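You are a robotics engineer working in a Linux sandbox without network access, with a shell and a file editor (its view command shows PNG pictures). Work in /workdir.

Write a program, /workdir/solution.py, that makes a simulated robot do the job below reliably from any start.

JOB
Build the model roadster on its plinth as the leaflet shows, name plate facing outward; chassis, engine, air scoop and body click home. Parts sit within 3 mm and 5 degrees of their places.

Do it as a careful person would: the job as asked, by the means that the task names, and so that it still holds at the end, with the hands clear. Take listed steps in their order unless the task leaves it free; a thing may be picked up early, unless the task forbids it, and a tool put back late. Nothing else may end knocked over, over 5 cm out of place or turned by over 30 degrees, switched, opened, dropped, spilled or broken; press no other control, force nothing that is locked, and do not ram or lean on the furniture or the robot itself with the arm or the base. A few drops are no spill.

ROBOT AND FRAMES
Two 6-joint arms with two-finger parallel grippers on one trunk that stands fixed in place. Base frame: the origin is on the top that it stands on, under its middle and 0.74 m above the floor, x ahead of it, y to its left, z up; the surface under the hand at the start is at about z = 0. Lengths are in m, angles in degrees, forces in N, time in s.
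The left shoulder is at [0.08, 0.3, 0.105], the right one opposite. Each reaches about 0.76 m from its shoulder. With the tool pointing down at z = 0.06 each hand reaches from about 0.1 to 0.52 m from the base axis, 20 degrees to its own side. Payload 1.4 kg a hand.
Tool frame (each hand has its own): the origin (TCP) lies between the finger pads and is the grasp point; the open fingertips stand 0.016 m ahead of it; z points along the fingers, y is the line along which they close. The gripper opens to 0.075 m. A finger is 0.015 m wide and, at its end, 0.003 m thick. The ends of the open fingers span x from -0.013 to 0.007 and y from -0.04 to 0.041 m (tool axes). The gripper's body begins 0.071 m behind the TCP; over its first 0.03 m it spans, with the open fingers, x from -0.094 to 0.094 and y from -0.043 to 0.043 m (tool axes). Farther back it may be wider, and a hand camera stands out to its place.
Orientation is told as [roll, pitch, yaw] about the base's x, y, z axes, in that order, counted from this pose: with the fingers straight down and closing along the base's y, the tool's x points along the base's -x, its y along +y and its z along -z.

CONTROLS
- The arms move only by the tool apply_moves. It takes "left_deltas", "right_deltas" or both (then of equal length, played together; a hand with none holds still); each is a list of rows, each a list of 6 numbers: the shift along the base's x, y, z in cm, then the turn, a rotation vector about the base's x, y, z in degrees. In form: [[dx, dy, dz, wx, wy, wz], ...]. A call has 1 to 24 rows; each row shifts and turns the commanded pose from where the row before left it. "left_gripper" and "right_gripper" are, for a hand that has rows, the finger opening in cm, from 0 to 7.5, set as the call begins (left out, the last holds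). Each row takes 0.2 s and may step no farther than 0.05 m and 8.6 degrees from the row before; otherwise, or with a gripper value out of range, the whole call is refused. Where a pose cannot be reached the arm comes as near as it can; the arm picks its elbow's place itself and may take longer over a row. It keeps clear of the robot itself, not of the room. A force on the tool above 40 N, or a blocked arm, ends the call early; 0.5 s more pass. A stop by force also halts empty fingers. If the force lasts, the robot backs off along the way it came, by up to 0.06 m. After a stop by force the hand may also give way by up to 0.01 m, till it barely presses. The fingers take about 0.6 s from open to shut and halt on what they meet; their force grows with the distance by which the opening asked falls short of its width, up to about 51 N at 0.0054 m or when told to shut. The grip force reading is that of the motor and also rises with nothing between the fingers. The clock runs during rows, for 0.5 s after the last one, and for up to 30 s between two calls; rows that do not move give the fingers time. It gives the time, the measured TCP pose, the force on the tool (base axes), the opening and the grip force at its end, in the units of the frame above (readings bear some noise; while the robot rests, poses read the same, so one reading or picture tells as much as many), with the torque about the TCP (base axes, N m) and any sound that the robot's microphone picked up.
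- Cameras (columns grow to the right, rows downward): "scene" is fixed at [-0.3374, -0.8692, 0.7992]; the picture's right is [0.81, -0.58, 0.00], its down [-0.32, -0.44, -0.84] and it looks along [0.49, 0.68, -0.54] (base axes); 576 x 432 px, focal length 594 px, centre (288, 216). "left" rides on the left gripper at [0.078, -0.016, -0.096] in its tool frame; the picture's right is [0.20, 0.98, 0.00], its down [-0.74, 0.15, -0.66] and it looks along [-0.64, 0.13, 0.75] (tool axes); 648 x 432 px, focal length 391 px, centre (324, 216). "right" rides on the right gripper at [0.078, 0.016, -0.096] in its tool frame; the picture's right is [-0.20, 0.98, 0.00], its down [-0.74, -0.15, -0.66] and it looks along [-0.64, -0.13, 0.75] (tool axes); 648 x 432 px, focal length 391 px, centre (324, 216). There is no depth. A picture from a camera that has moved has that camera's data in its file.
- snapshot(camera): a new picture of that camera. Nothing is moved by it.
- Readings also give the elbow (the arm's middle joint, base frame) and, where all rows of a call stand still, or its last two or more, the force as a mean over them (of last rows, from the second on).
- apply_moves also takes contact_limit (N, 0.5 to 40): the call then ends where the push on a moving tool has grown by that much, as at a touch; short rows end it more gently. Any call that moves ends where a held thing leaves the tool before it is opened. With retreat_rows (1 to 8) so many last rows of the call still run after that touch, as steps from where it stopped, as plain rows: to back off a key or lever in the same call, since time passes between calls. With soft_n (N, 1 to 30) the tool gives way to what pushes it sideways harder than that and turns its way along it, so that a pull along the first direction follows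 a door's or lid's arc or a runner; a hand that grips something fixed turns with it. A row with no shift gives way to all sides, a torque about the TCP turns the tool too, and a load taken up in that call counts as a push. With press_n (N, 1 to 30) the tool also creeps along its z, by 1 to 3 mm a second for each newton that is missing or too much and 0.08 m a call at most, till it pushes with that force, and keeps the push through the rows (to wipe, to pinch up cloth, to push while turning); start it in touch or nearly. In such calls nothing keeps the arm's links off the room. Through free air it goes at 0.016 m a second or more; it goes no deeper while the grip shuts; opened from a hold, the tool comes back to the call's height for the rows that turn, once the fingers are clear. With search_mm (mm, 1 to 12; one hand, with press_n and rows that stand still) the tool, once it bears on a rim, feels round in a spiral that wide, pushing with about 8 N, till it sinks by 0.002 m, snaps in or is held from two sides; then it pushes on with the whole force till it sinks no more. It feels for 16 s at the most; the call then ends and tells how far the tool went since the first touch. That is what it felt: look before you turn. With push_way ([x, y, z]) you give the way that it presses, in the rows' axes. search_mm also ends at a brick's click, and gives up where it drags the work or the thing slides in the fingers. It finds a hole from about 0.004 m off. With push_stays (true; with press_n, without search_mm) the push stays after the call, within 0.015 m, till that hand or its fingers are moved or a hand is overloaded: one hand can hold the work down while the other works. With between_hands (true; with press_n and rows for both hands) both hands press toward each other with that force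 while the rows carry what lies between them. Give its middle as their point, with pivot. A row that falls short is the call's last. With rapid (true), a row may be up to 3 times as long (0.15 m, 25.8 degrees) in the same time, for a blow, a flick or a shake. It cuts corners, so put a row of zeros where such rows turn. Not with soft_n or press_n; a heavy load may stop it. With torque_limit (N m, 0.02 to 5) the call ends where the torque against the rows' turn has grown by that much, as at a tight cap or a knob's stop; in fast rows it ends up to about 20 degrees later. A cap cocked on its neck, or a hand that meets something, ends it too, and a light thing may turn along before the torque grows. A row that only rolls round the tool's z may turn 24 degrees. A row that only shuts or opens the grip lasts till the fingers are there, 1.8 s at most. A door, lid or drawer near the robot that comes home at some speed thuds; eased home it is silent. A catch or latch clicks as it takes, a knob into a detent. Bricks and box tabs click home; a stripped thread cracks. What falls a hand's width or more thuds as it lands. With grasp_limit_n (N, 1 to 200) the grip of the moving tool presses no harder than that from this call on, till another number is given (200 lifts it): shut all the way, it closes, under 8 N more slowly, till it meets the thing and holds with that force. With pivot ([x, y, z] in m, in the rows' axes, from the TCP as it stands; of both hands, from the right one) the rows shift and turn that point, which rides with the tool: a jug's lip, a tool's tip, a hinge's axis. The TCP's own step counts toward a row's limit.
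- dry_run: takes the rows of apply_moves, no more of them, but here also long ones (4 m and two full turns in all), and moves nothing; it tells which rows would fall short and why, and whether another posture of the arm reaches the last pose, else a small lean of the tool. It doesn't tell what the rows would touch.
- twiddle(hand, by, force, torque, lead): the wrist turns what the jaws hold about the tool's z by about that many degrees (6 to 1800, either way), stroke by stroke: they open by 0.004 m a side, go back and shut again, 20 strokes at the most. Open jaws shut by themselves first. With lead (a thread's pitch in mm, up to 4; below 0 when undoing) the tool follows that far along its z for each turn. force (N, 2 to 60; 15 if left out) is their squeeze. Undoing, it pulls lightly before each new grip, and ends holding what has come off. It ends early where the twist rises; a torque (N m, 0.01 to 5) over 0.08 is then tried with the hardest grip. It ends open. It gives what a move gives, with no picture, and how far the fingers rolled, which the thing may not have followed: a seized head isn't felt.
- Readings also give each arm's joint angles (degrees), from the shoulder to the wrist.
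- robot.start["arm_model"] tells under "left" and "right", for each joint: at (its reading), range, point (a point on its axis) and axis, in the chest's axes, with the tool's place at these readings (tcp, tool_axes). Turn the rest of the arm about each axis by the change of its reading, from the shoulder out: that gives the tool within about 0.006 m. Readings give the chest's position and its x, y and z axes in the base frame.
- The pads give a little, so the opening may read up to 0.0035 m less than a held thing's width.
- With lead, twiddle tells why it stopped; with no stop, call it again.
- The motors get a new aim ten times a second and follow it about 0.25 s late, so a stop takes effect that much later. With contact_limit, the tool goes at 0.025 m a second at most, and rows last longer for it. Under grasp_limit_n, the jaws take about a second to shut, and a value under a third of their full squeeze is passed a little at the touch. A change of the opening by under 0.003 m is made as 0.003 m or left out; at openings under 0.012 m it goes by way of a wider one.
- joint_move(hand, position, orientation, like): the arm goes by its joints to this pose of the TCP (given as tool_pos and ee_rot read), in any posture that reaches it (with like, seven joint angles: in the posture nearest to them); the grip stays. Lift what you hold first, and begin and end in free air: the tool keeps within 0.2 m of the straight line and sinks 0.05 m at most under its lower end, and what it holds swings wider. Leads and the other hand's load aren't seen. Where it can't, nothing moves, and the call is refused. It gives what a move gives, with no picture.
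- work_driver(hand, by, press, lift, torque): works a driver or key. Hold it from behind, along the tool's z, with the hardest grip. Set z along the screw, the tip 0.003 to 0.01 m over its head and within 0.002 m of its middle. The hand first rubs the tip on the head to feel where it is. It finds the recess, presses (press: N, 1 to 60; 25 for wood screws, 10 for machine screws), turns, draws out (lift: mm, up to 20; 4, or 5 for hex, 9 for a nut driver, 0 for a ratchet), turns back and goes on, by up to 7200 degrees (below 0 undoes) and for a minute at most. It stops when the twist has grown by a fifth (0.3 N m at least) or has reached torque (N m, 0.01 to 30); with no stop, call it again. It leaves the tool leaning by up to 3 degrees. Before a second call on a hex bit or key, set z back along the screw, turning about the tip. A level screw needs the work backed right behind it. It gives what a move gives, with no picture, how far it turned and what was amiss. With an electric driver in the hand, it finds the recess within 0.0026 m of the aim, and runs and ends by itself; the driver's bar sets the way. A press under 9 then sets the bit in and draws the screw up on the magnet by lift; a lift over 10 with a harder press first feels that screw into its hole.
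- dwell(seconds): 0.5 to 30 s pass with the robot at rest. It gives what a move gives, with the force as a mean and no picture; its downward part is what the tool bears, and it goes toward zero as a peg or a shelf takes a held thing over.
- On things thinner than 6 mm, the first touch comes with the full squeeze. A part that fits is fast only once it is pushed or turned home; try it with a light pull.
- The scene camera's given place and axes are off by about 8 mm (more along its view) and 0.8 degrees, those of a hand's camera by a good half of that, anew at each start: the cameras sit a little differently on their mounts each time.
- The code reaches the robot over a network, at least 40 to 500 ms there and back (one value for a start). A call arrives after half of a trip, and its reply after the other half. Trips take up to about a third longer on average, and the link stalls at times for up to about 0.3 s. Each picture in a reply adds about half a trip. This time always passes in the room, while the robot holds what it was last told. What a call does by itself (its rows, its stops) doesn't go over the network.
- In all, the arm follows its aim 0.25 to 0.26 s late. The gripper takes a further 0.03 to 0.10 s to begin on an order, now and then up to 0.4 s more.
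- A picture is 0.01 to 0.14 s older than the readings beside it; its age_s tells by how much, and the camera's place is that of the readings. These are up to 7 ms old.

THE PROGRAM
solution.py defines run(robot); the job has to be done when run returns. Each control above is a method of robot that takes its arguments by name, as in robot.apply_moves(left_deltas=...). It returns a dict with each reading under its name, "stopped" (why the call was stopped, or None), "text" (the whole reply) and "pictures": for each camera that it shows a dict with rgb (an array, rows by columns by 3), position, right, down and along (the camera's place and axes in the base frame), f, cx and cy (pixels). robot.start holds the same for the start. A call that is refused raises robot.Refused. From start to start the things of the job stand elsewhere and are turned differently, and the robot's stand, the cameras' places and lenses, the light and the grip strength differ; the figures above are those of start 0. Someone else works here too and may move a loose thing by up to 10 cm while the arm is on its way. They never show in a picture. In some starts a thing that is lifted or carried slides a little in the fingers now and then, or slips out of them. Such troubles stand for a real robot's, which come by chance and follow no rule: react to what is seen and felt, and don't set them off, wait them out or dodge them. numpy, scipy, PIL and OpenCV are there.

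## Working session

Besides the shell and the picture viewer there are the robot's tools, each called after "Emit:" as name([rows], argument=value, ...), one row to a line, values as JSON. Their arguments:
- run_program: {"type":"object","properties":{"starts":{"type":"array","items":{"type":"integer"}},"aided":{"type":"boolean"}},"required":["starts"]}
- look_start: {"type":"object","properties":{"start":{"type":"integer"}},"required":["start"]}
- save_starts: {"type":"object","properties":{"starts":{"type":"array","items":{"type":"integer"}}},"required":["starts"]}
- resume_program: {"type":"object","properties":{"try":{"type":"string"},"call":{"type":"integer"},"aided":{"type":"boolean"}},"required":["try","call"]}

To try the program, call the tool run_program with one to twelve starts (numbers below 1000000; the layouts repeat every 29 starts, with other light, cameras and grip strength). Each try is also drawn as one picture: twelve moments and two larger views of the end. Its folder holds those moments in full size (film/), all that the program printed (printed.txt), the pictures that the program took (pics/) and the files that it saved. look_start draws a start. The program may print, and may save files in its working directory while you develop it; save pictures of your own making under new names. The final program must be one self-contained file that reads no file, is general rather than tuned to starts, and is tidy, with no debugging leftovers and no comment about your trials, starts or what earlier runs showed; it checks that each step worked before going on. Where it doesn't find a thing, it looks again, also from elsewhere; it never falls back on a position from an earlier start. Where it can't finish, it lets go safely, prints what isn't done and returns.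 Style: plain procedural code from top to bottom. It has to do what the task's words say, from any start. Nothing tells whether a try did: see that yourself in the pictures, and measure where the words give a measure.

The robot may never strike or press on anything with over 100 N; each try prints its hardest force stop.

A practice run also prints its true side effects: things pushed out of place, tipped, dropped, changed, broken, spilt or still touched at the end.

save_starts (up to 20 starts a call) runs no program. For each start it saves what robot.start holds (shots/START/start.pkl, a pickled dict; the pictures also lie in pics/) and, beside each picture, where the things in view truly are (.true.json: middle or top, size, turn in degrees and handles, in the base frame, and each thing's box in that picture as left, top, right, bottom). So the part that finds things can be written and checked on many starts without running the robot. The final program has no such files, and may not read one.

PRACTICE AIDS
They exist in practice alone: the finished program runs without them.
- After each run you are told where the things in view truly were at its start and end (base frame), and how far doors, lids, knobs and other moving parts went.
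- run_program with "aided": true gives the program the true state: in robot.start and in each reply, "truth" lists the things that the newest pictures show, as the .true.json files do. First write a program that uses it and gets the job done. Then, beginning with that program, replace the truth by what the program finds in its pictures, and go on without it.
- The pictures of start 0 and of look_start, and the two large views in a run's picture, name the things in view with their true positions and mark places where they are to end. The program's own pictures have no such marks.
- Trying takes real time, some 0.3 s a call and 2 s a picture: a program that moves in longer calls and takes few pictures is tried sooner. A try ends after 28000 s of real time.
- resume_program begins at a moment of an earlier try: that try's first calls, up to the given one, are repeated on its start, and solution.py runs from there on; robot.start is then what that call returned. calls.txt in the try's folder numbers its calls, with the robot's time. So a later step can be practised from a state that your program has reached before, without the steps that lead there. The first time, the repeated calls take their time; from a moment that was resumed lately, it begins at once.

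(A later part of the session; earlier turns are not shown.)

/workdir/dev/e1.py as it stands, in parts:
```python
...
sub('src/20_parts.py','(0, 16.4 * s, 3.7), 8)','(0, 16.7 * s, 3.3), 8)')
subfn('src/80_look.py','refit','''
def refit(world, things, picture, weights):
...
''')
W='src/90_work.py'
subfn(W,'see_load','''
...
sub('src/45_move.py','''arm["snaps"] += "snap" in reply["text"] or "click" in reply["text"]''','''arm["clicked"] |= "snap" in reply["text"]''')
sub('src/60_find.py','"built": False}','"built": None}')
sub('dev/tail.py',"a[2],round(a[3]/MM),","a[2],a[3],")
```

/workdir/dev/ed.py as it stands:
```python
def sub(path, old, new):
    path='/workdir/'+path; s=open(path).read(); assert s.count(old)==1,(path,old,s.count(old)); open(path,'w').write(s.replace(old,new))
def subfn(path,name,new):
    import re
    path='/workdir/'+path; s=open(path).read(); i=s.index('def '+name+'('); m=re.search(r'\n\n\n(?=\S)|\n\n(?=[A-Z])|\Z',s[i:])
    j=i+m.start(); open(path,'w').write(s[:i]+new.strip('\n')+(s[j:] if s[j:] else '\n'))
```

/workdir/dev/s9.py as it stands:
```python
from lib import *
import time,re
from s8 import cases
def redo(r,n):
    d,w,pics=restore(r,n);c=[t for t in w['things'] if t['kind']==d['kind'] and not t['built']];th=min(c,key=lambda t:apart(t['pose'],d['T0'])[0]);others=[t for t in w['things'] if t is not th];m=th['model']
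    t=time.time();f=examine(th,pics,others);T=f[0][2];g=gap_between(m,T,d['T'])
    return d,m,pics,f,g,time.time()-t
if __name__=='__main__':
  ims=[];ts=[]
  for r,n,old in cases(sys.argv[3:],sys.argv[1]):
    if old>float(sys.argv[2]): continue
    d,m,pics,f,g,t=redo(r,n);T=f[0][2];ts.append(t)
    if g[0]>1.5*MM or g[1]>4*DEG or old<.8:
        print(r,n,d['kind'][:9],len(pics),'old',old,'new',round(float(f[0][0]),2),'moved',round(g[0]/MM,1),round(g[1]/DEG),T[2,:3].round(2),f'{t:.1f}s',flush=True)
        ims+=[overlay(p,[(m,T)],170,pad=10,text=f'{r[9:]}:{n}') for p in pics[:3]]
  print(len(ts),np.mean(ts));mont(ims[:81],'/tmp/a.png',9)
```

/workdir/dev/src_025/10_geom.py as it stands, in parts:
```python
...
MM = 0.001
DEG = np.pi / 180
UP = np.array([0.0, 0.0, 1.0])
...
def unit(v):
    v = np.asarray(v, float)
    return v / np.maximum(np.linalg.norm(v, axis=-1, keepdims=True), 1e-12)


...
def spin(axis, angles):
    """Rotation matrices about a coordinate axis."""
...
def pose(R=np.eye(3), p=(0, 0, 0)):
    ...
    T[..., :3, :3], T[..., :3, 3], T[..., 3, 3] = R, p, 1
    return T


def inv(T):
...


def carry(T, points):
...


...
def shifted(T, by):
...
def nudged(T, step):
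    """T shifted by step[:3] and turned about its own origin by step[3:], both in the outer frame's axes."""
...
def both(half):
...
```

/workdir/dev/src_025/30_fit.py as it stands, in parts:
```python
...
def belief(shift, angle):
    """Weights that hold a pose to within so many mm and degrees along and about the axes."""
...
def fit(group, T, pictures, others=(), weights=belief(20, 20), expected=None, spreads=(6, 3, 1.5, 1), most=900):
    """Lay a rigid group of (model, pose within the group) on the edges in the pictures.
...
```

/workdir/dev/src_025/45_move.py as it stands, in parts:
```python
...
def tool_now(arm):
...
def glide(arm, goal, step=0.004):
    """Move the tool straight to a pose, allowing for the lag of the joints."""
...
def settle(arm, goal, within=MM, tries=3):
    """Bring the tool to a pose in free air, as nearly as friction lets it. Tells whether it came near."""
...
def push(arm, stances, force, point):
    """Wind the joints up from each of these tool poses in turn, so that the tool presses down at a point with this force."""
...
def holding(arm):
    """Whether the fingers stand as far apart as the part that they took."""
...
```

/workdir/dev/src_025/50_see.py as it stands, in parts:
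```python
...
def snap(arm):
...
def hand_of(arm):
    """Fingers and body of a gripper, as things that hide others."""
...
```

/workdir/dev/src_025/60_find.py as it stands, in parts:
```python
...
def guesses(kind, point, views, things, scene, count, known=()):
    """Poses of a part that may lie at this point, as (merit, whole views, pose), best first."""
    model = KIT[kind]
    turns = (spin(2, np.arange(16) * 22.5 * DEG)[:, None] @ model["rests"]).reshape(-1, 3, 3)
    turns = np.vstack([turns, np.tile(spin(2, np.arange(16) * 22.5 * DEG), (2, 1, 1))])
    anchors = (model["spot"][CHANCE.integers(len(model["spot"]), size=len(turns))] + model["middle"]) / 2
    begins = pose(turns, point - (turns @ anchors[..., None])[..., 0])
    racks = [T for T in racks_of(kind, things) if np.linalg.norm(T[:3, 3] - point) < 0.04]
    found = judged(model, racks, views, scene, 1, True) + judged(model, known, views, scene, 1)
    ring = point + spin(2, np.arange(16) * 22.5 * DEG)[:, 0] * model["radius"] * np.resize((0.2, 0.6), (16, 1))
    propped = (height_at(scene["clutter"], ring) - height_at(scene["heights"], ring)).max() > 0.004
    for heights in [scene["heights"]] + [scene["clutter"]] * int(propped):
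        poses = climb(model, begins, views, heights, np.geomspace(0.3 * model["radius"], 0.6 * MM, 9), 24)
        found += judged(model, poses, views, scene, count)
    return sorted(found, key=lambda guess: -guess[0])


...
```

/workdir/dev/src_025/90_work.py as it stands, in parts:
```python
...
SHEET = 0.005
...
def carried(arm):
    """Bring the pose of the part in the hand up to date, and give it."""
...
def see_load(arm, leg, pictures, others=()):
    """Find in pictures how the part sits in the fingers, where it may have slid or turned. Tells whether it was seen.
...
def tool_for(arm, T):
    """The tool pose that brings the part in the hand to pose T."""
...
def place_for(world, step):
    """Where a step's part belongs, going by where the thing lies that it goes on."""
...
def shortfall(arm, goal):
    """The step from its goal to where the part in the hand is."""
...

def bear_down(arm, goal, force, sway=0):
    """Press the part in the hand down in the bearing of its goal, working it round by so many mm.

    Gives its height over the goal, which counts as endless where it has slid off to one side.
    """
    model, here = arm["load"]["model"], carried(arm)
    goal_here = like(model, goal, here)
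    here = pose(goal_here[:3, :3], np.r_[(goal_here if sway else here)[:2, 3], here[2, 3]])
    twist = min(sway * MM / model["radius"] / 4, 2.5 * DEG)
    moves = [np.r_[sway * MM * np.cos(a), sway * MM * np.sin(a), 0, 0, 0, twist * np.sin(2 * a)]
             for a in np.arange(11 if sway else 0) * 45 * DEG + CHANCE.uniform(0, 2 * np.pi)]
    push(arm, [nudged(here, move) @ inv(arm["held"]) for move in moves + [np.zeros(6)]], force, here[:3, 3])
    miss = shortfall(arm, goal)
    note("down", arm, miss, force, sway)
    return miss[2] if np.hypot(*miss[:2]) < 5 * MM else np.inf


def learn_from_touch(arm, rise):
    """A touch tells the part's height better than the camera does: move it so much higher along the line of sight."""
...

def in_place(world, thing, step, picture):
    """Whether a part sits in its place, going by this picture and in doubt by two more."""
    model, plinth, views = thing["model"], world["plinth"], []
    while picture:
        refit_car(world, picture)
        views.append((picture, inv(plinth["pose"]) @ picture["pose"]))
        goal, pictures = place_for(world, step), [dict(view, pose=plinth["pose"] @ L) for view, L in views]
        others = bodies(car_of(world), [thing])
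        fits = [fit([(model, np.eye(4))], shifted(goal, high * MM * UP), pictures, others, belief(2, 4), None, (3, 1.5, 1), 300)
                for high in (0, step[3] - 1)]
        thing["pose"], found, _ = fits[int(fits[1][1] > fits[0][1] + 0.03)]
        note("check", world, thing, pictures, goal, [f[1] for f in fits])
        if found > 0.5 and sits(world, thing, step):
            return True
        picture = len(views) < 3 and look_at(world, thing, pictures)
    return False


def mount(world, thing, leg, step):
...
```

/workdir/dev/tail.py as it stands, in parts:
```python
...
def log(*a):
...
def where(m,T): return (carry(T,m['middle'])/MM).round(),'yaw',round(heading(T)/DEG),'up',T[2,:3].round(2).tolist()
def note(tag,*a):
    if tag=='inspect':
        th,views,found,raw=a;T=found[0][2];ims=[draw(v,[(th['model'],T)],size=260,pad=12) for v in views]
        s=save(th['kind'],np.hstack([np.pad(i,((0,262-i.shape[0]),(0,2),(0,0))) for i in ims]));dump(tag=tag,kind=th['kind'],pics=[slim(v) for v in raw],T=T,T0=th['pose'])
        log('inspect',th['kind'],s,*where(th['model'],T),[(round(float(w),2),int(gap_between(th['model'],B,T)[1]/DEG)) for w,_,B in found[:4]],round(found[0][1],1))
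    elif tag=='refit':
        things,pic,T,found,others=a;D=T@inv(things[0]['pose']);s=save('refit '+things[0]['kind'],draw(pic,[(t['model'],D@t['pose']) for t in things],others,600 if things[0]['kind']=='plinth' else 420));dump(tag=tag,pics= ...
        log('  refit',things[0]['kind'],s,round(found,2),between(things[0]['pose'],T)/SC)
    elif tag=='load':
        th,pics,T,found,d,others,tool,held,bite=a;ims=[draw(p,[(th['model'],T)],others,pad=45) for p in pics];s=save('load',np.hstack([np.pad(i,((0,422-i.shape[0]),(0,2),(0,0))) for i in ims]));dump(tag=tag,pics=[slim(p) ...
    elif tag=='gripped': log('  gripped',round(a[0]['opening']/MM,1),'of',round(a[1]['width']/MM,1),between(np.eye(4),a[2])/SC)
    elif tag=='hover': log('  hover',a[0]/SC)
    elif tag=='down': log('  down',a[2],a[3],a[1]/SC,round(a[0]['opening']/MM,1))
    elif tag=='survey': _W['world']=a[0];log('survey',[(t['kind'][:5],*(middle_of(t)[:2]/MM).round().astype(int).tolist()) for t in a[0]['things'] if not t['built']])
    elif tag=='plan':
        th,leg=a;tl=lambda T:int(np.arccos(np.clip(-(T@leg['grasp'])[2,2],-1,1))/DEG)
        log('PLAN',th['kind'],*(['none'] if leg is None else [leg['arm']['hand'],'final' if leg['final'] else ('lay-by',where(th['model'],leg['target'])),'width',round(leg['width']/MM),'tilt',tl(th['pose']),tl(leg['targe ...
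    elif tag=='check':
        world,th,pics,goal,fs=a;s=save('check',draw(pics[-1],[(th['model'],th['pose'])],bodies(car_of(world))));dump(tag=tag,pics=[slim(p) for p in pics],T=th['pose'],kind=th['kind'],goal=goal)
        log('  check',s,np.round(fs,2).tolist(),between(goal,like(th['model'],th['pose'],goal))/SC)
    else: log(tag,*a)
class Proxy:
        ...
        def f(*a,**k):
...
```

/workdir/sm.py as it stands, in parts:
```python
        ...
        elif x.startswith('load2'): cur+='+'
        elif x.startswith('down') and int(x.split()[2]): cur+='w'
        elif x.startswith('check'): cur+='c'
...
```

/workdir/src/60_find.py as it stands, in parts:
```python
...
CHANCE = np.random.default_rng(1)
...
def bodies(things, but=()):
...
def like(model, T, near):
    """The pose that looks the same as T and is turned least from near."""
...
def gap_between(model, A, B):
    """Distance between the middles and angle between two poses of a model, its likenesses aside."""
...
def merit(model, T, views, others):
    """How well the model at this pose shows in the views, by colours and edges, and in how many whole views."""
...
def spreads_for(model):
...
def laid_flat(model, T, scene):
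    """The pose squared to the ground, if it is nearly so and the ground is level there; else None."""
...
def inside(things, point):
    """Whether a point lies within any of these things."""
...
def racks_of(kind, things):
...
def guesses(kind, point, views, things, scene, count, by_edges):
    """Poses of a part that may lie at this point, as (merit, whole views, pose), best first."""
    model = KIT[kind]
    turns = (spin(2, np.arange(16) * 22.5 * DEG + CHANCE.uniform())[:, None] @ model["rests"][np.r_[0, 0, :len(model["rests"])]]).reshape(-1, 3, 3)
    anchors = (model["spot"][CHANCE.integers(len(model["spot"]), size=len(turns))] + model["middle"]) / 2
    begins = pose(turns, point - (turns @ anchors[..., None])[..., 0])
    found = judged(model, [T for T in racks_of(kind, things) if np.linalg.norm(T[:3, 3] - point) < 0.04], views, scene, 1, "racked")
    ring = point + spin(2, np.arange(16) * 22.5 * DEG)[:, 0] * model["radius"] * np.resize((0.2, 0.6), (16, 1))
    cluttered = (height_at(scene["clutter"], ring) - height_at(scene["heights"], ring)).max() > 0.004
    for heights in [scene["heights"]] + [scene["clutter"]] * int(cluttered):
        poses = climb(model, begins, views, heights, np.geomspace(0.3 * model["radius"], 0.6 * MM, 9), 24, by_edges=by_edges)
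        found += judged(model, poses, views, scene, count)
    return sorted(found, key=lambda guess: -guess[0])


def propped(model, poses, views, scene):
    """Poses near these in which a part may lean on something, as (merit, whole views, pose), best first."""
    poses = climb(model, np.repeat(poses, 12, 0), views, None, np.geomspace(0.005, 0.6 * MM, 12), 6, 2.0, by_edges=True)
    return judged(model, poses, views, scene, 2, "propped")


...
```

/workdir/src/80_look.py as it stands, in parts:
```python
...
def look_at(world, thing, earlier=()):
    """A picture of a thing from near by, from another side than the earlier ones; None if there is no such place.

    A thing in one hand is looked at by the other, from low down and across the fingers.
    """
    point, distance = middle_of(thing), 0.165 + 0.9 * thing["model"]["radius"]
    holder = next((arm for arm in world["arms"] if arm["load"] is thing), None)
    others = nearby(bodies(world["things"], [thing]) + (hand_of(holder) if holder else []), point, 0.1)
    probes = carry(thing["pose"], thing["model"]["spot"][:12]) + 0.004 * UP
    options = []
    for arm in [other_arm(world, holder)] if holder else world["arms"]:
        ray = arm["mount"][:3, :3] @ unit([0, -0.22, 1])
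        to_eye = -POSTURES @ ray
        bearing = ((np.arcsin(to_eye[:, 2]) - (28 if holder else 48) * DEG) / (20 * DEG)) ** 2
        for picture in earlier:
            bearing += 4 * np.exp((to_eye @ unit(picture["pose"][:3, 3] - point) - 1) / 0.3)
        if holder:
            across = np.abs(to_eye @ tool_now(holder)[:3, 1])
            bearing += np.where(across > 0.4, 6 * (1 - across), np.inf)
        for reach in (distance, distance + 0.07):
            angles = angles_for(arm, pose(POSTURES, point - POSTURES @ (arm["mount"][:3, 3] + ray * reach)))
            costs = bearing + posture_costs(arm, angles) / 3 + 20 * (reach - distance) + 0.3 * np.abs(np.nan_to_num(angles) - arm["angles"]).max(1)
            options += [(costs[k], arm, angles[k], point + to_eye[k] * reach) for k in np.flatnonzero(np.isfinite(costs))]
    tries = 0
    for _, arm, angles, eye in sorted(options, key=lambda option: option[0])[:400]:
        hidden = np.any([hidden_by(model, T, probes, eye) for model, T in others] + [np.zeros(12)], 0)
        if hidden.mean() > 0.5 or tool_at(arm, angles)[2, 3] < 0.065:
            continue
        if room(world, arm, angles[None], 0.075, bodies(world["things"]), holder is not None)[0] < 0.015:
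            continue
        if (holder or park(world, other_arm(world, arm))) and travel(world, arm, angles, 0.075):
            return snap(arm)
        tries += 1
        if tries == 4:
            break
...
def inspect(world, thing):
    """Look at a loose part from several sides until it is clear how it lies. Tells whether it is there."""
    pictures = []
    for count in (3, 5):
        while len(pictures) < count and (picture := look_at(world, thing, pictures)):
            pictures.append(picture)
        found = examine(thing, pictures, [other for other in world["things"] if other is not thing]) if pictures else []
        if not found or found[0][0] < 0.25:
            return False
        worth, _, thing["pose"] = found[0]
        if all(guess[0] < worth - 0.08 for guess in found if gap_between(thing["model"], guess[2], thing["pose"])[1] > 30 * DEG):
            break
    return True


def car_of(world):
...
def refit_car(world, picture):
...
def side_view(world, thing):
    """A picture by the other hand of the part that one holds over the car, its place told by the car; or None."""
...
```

View /tmp/a.png

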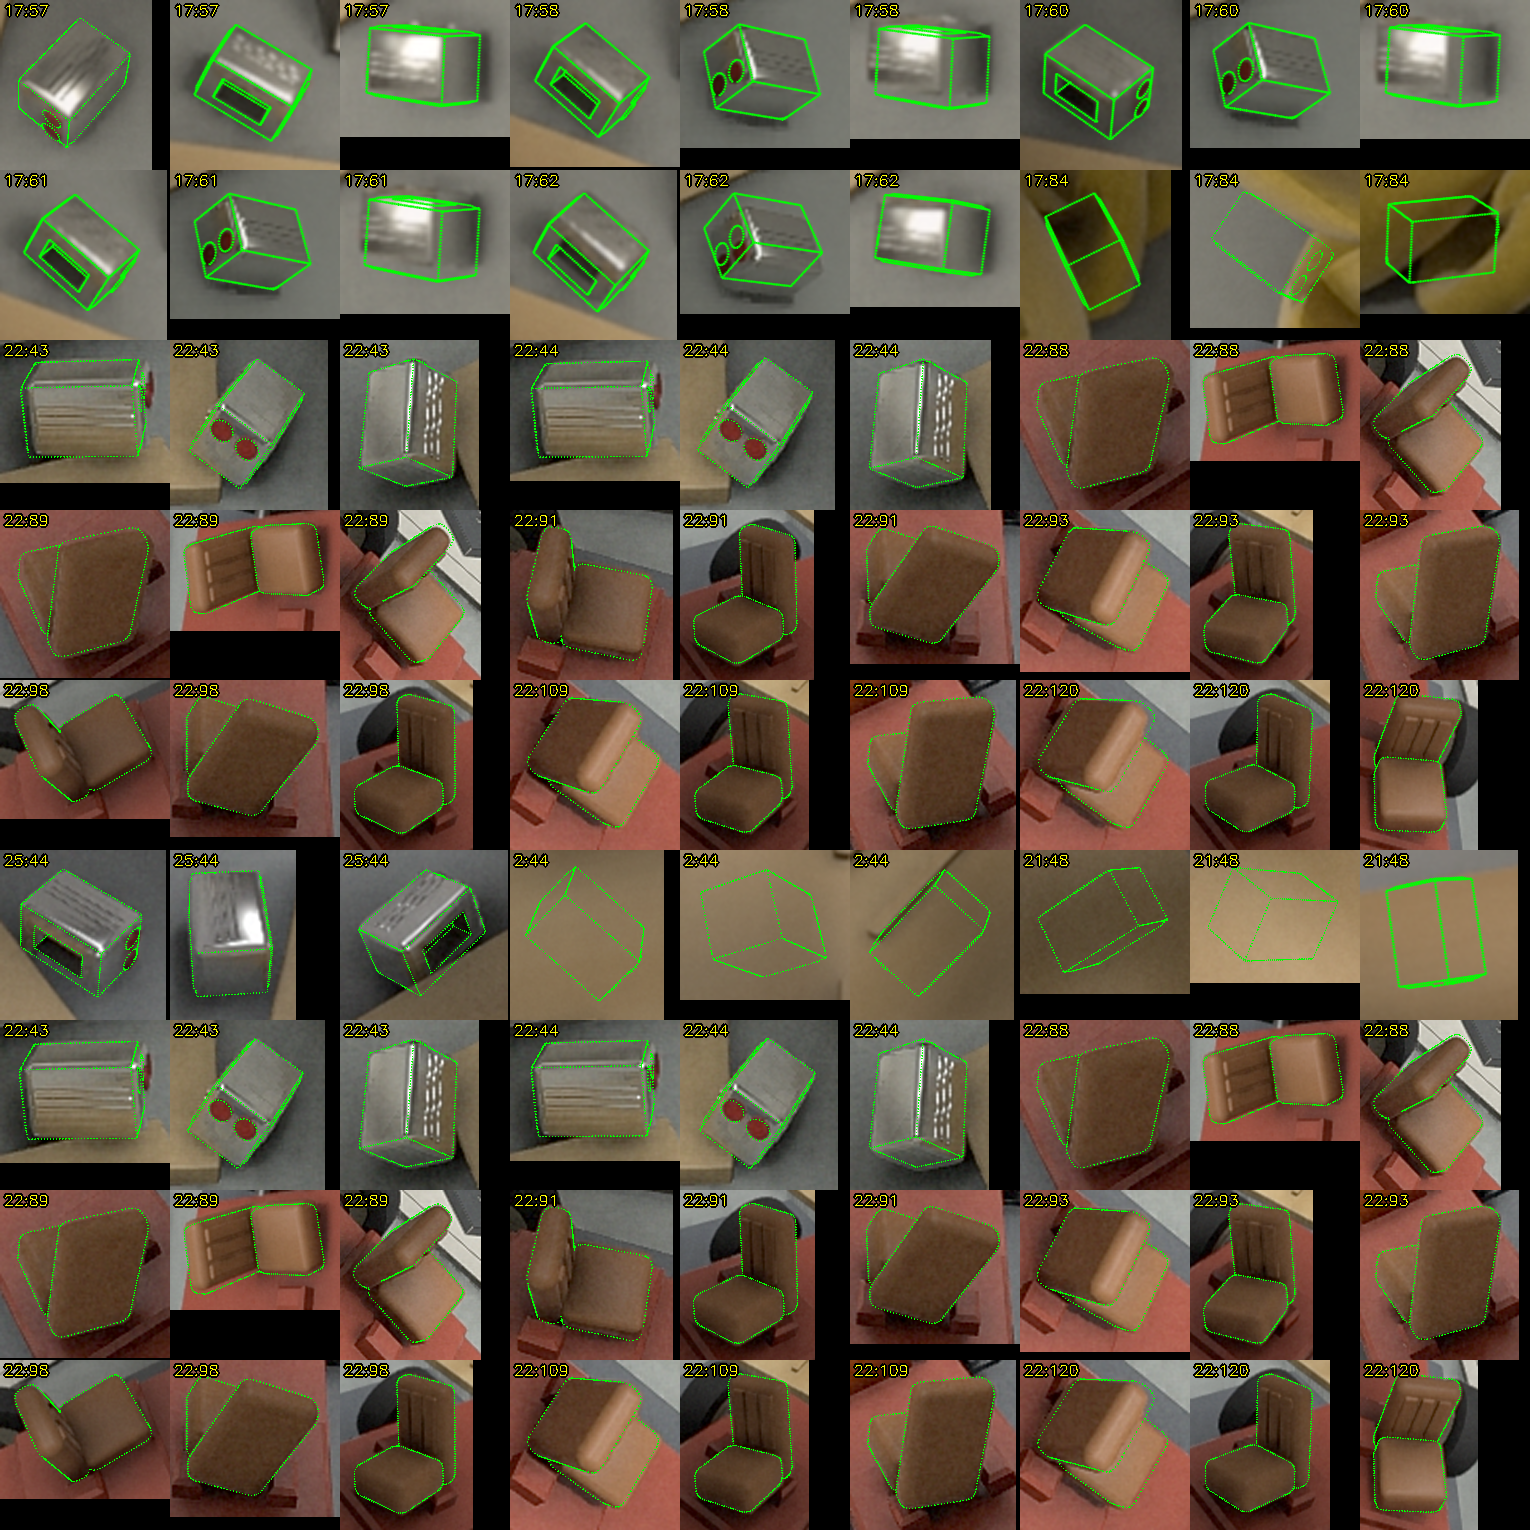

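```bash
cd /workdir/dev; cat > /tmp/e4.py <<'E'
from ed import *
subfn('src/60_find.py','judged','''
def judged(model, poses, views, scene, count, weights=None):
    """The first few distinct poses laid on the views, as (merit, whole views, pose), best first. Square poses count as likelier."""
    found, begun = [], []
    for T in poses:
        if len(found) < count and all(d > 3 * MM or a > 15 * DEG for d, a in (gap_between(model, T, B) for B in begun)):
            begun.append(T)
            flat = laid_flat(model, T, scene)
            resting = belief((3, 3, 0.7), (2.5, 2.5, 8) if flat is None else (0.2, 0.2, 8))
            T = fit([(model, np.eye(4))], T if flat is None else flat, views, scene["others"], resting if weights is None else weights,
                    None, spreads_for(model), 200)[0]
            worth, shown = merit(model, T, views, scene["others"])
            likely = 0.03 * (T[2, 2] > 0.9) - 0.08 * (model["round"] != 1 and np.abs(T[2, :3]).max() < np.cos(6 * DEG))
            found.append((worth + likely - inside(scene["others"], carry(T, model["middle"])), shown, T))
    return sorted(found, key=lambda guess: -guess[0])
''')
sub('src/60_find.py','''    found = judged(model, [T for T in racks_of(kind, things) if np.linalg.norm(T[:3, 3] - point) < 0.04], views, scene, 1, "racked")
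''','''    racks = [T for T in racks_of(kind, things) if np.linalg.norm(T[:3, 3] - point) < 0.04]
    found = [(worth + 0.1, shown, T) for worth, shown, T in judged(model, racks, views, scene, 1, belief((3, 3, 0.7), 1))]
''')
sub('src/60_find.py','scene, 2, "propped")','scene, 2, belief(2, 5))')
sub('src/80_look.py','''        if not found or found[0][0] < 0.25:
            return False
        worth, _, thing["pose"] = found[0]
        if all(''','''        if not found or found[0][0] < 0.3:
            return False
        worth, _, thing["pose"] = found[0]
        if worth > 0.75 and all(''')
sub('src/80_look.py','''        if holder:
            across = np.abs(to_eye @ tool_now(holder)[:3, 1])
            bearing += np.where(across > 0.4, 6 * (1 - across), np.inf)
        for reach in (distance, distance + 0.07):''','''        if holder:
            across = np.abs(to_eye @ tool_now(holder)[:3, 1])
            bearing += np.where(across > 0.3, 6 * (1 - across), np.inf)
        for reach in distance + np.array([0.05, 0.1, 0.15] if holder else [0, 0.07]):''')
sub('src/80_look.py','''    probes = carry(thing["pose"], thing["model"]["spot"][:12]) + 0.004 * UP
''','''    probes = carry(thing["pose"], thing["model"]["spot"][:16]) + (0 if holder else 0.004 * UP)
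''')
sub('src/80_look.py','''[np.zeros(12)], 0)
        if hidden.mean() > 0.5 or''','''[np.zeros(len(probes))], 0)
        if hidden.mean() > (0.7 if holder else 0.4) or''')

subfn('src/90_work.py','hover','''
def take_in(world, leg, in_doubt):
    """Find the part in the hand and the car anew, in doubt from two sides. Tells whether both were seen."""
    arm = leg["arm"]
    picture = snap(arm)
    seen = see_load(arm, leg, [picture])
    carried(arm)
    if not refit_car(world, picture):
        return False
    side = (in_doubt or not seen or leg["width"] < SHEET) and side_view(world, arm["load"])
    return bool(side) and see_load(arm, leg, [picture, side], bodies(car_of(world)) + hand_of(arm)) or seen


def hover(world, leg, step, offset, in_doubt=False):
    """Hold the part so many mm off its place and look again. Tells whether it got there and all was seen."""
    arm = leg["arm"]
    there = settle(arm, tool_for(arm, place_for(world, step) @ pose(p=np.multiply(offset, MM))), 1.5 * MM, 2)
    return there and holding(arm) and take_in(world, leg, in_doubt)
''')
subfn('src/90_work.py','bear_down','''
def bear_down(arm, goal, force, sway=0, rock=0):
    """Press the part in the hand down in the bearing of its goal, working it round by so many mm or rocking it by so many degrees.

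    Gives its height over the goal, which counts as endless where it has slid off to one side.
    """
    model, here = arm["load"]["model"], carried(arm)
    goal_here = like(model, goal, here)
    here = pose(goal_here[:3, :3], np.r_[(goal_here if sway else here)[:2, 3], here[2, 3]])
    twist, hinge = min(sway * MM / model["radius"] / 4, 2.5 * DEG), unit(tool_now(arm)[:3, 1] * (1, 1, 0))
    moves = [np.r_[sway * MM * np.cos(a), sway * MM * np.sin(a), 0, rock * DEG * np.cos(a) * hinge + twist * np.sin(2 * a) * UP]
             for a in np.arange(11 if sway or rock else 0) * 45 * DEG + CHANCE.uniform(0, 2 * np.pi)]
    push(arm, [nudged(here, move) @ inv(arm["held"]) for move in moves + [np.zeros(6)]], force, here[:3, 3])
    miss = shortfall(arm, goal)
    note("down", arm, miss, force, sway + rock * 100)
    return miss[2] if np.hypot(*miss[:2]) < 5 * MM else np.inf
''')
subfn('src/90_work.py','insert','''
def feel_in(arm, goal, depth, sure):
    """Lower the part in the hand and work it round until it has sunk into its socket. Gives its height over the goal."""
    high = first = bear_down(arm, goal, 3)
    if 0.6 * depth < high < depth + 0.004:
        learn_from_touch(arm, 0.7 * (depth - 0.5 * MM - high))
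        first = shortfall(arm, goal)[2]
    for force, sway in ((3, 5), (2, 7), (2.5, 10)):
        sunk = high < sure or high < min(first - 0.003, 0.5 * depth)
        if holding(arm) and high < depth + 0.004 and not (sunk or arm["clicked"]):
            high = bear_down(arm, goal, force, sway)
    return high


def click_home(arm, goal, pushes):
    """Press the part in the hand down harder and harder, by (force, degrees of rocking). Tells whether it clicked."""
    for force, rock in pushes:
        if arm["clicked"] or not holding(arm) or bear_down(arm, goal, force, 0, rock) == np.inf:
            break
    return arm["clicked"]


def insert(world, leg, step, attempt):
    """Lower the part in the hand into its place and push it home. Tells whether it went home."""
    arm, goal, depth, clicks = leg["arm"], place_for(world, step), step[3] * MM, step[4]
    deep = max(0.5 * depth + 0.6 * MM * clicks, 2.4 * MM)
    dither = min(attempt // 2, 3) * 0.5 * MM * spin(2, attempt * 137 * DEG)[0]
    settle(arm, tool_for(arm, shifted(goal, (depth + 2.5 * MM) * UP + dither)), 0.7 * MM)
    note("hover", shortfall(arm, goal))
    glide(arm, tool_for(arm, shifted(goal, dither)), 0.002)
    high = feel_in(arm, goal, depth, deep if clicks else 1.6 * MM)
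    home = holding(arm) and high < deep
    if clicks and home:
        rock = min(4, 1.5 * MM / arm["load"]["model"]["radius"] / DEG)
        home = click_home(arm, goal, ((7, 0), (12, 0), (17, 0), (22, 0), (22, rock), (27, 0), (32, rock)))
    elif clicks:
        home = click_home(arm, goal, ((9, 0), (17, 0)) if attempt % 3 == 2 and high < depth + 0.004 else ())
    elif home:
        bear_down(arm, goal, 6)
        if (leg["width"] < SHEET or high > 1.6 * MM) and bear_down(arm, goal, 1) < deep and take_in(world, leg, True):
            goal = place_for(world, step)
            home = bear_down(arm, goal, 6) < deep
    bear_down(arm, goal, 1)
    return home
''')
subfn('src/90_work.py','sits','''
def sits(world, thing, step, share=1.0):
    """Whether a part lies within this share of the play that its place allows."""
    off, angle = gap_between(thing["model"], thing["pose"], place_for(world, step))
    return off < 2.5 * MM * share and angle < 4.4 * DEG * share
''')
subfn('src/90_work.py','in_place','''
def in_place(world, thing, step, picture):
    """Whether a part sits in its place, going by this picture and in doubt by two more."""
    model, plinth, views = thing["model"], world["plinth"], []
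    while picture:
        refit_car(world, picture)
        views.append((picture, inv(plinth["pose"]) @ picture["pose"]))
        goal, pictures = place_for(world, step), [dict(view, pose=plinth["pose"] @ L) for view, L in views]
        begins = [goal, shifted(goal, (step[3] - 1) * MM * UP)]
        begins += [goal @ pose(spin(axis, tilt * DEG), 0.002 * UP) for axis in (0, 1) for tilt in both(7)]
        fits = [fit([(model, np.eye(4))], T, pictures, bodies(car_of(world), [thing]), belief(2, 4), None, (3, 1.5, 1), 300) for T in begins]
        thing["pose"], found, _ = max(fits, key=lambda option: option[1] + 0.04 * (option is fits[0]))
        note("check", world, thing, pictures, goal, [f[1] for f in fits])
        if found > 0.5 and sits(world, thing, step, (0.75, 0.85, 1)[len(views) - 1]):
            return True
        picture = len(views) < 3 and look_at(world, thing, pictures)
    return False
''')
sub('dev/tail.py',"np.round(fs,2).tolist()","[round(float(f),2) for f in fs]")
sub('sm.py',"cur+='w'","cur+='w' if int(x.split()[2])<100 else 'r'")
sub('dev/tail.py',"log('  down',a[2],a[3],","log('  down',a[2],int(a[3]),")
E
PYTHONPATH=. python /tmp/e4.py; (python s9.py "[a-z]" 9 025_start0 025_start3 025_start9 025_start10 > /tmp/r1.txt &  python s9.py "[a-z]" 9 025_start18 025_start21 025_start25 022_start9 > /tmp/r2.txt; wait); cat /tmp/r1.txt /tmp/r2.txt
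```

```text
025_start3 62 seat 3 old -0.18 new -0.18 moved 0.0 0 [-0. -0.  1.] 5.3s
025_start3 76 seat 3 old -1.08 new -1.08 moved 0.0 0 [0. 0. 1.] 6.5s
025_start9 10 front axl 3 old 1.05 new 0.95 moved 2.4 3 [0.02 0.   1.  ] 4.5s
025_start9 19 chassis 3 old 2.1 new 1.9 moved 2.7 0 [-0.05  0.05  1.  ] 2.5s
59 2.8379869380239713
025_start18 33 radiator 3 old 0.36 new 0.87 moved 9.0 73 [ 1. -0.  0.] 4.9s
025_start18 34 radiator 5 old 0.59 new 0.63 moved 0.5 0 [1. 0. 0.] 8.7s
025_start18 35 radiator 3 old 0.27 new 0.63 moved 16.7 57 [ 1. -0.  0.] 4.4s
025_start18 36 radiator 5 old 0.24 new 0.56 moved 33.2 175 [ 1.   -0.01 -0.01] 9.0s
025_start18 37 radiator 3 old 0.82 new 0.65 moved 3.0 1 [ 1.   -0.   -0.01] 4.5s
025_start18 38 radiator 3 old 0.69 new 0.87 moved 0.8 0 [ 1. -0. -0.] 4.2s
025_start18 39 radiator 3 old 0.27 new 0.76 moved 27.6 99 [ 1. -0.  0.] 4.2s
025_start18 42 radiator 3 old 0.39 new 0.69 moved 0.6 95 [ 1.   -0.01 -0.03] 11.5s
025_start18 43 radiator 3 old 0.38 new 0.64 moved 3.1 91 [ 1. -0. -0.] 5.4s
025_start18 44 radiator 3 old 0.6 new 0.72 moved 3.5 2 [ 1.    0.   -0.03] 5.6s
025_start18 45 radiator 5 old 0.5 new 0.68 moved 2.9 180 [ 1.   -0.01 -0.04] 6.6s
025_start18 46 radiator 3 old 0.25 new 0.72 moved 8.6 177 [1.   0.   0.02] 5.3s
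025_start18 47 radiator 3 old 0.86 new 0.67 moved 3.3 1 [ 1.    0.   -0.02] 4.7s
025_start18 48 radiator 3 old 0.56 new 0.66 moved 0.8 0 [ 1. -0. -0.] 4.7s
025_start21 10 front axl 3 old 1.06 new 1.08 moved 2.4 2 [-0.01  0.01  1.  ] 3.6s
025_start21 48 air scoop 3 old -0.69 new -0.52 moved 26.2 81 [-0.66 -0.28  0.7 ] 6.5s
025_start21 127 windscree 3 old 1.11 new 1.09 moved 6.3 5 [-0.2  -0.    0.98] 3.5s
025_start25 44 air scoop 3 old 0.34 new 1.35 moved 1.3 137 [ 0.01 -1.    0.  ] 1.2s
025_start25 51 air scoop 3 old 1.56 new 1.9 moved 1.9 6 [-0. -1.  0.] 3.6s
022_start9 10 front axl 3 old 1.03 new 1.1 moved 2.2 2 [0.02 0.02 1.  ] 1.0s
022_start9 133 windscree 3 old 0.34 new 1.07 moved 9.9 174 [ 1.    0.   -0.05] 5.3s
022_start9 134 windscree 5 old 0.51 new 1.1 moved 10.4 175 [ 1.    0.   -0.05] 8.7s
022_start9 135 windscree 3 old 0.38 new 1.13 moved 10.1 174 [ 1.    0.   -0.05] 1.9s
022_start9 136 windscree 5 old 0.44 new 1.14 moved 12.4 175 [ 1.    0.   -0.06] 3.3s
022_start9 137 windscree 3 old 0.34 new 1.14 moved 9.7 175 [ 1.    0.   -0.05] 2.1s
022_start9 138 windscree 5 old 0.49 new 1.14 moved 10.2 176 [ 1.    0.   -0.05] 3.8s
022_start9 139 windscree 3 old 0.31 new 1.09 moved 9.4 175 [ 1.    0.   -0.05] 4.8s
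022_start9 140 windscree 5 old 0.45 new 1.12 moved 9.9 176 [ 1.    0.   -0.06] 8.1s
022_start9 141 windscree 3 old 1.14 new 0.41 moved 33.0 75 [0.58 0.51 0.63] 5.1s
022_start9 142 windscree 3 old 0.47 new 1.16 moved 8.4 173 [ 1.   -0.01 -0.05] 6.3s
022_start9 143 windscree 3 old 0.23 new 1.13 moved 10.2 177 [ 1.    0.   -0.05] 5.5s
77 3.395088121488497
```

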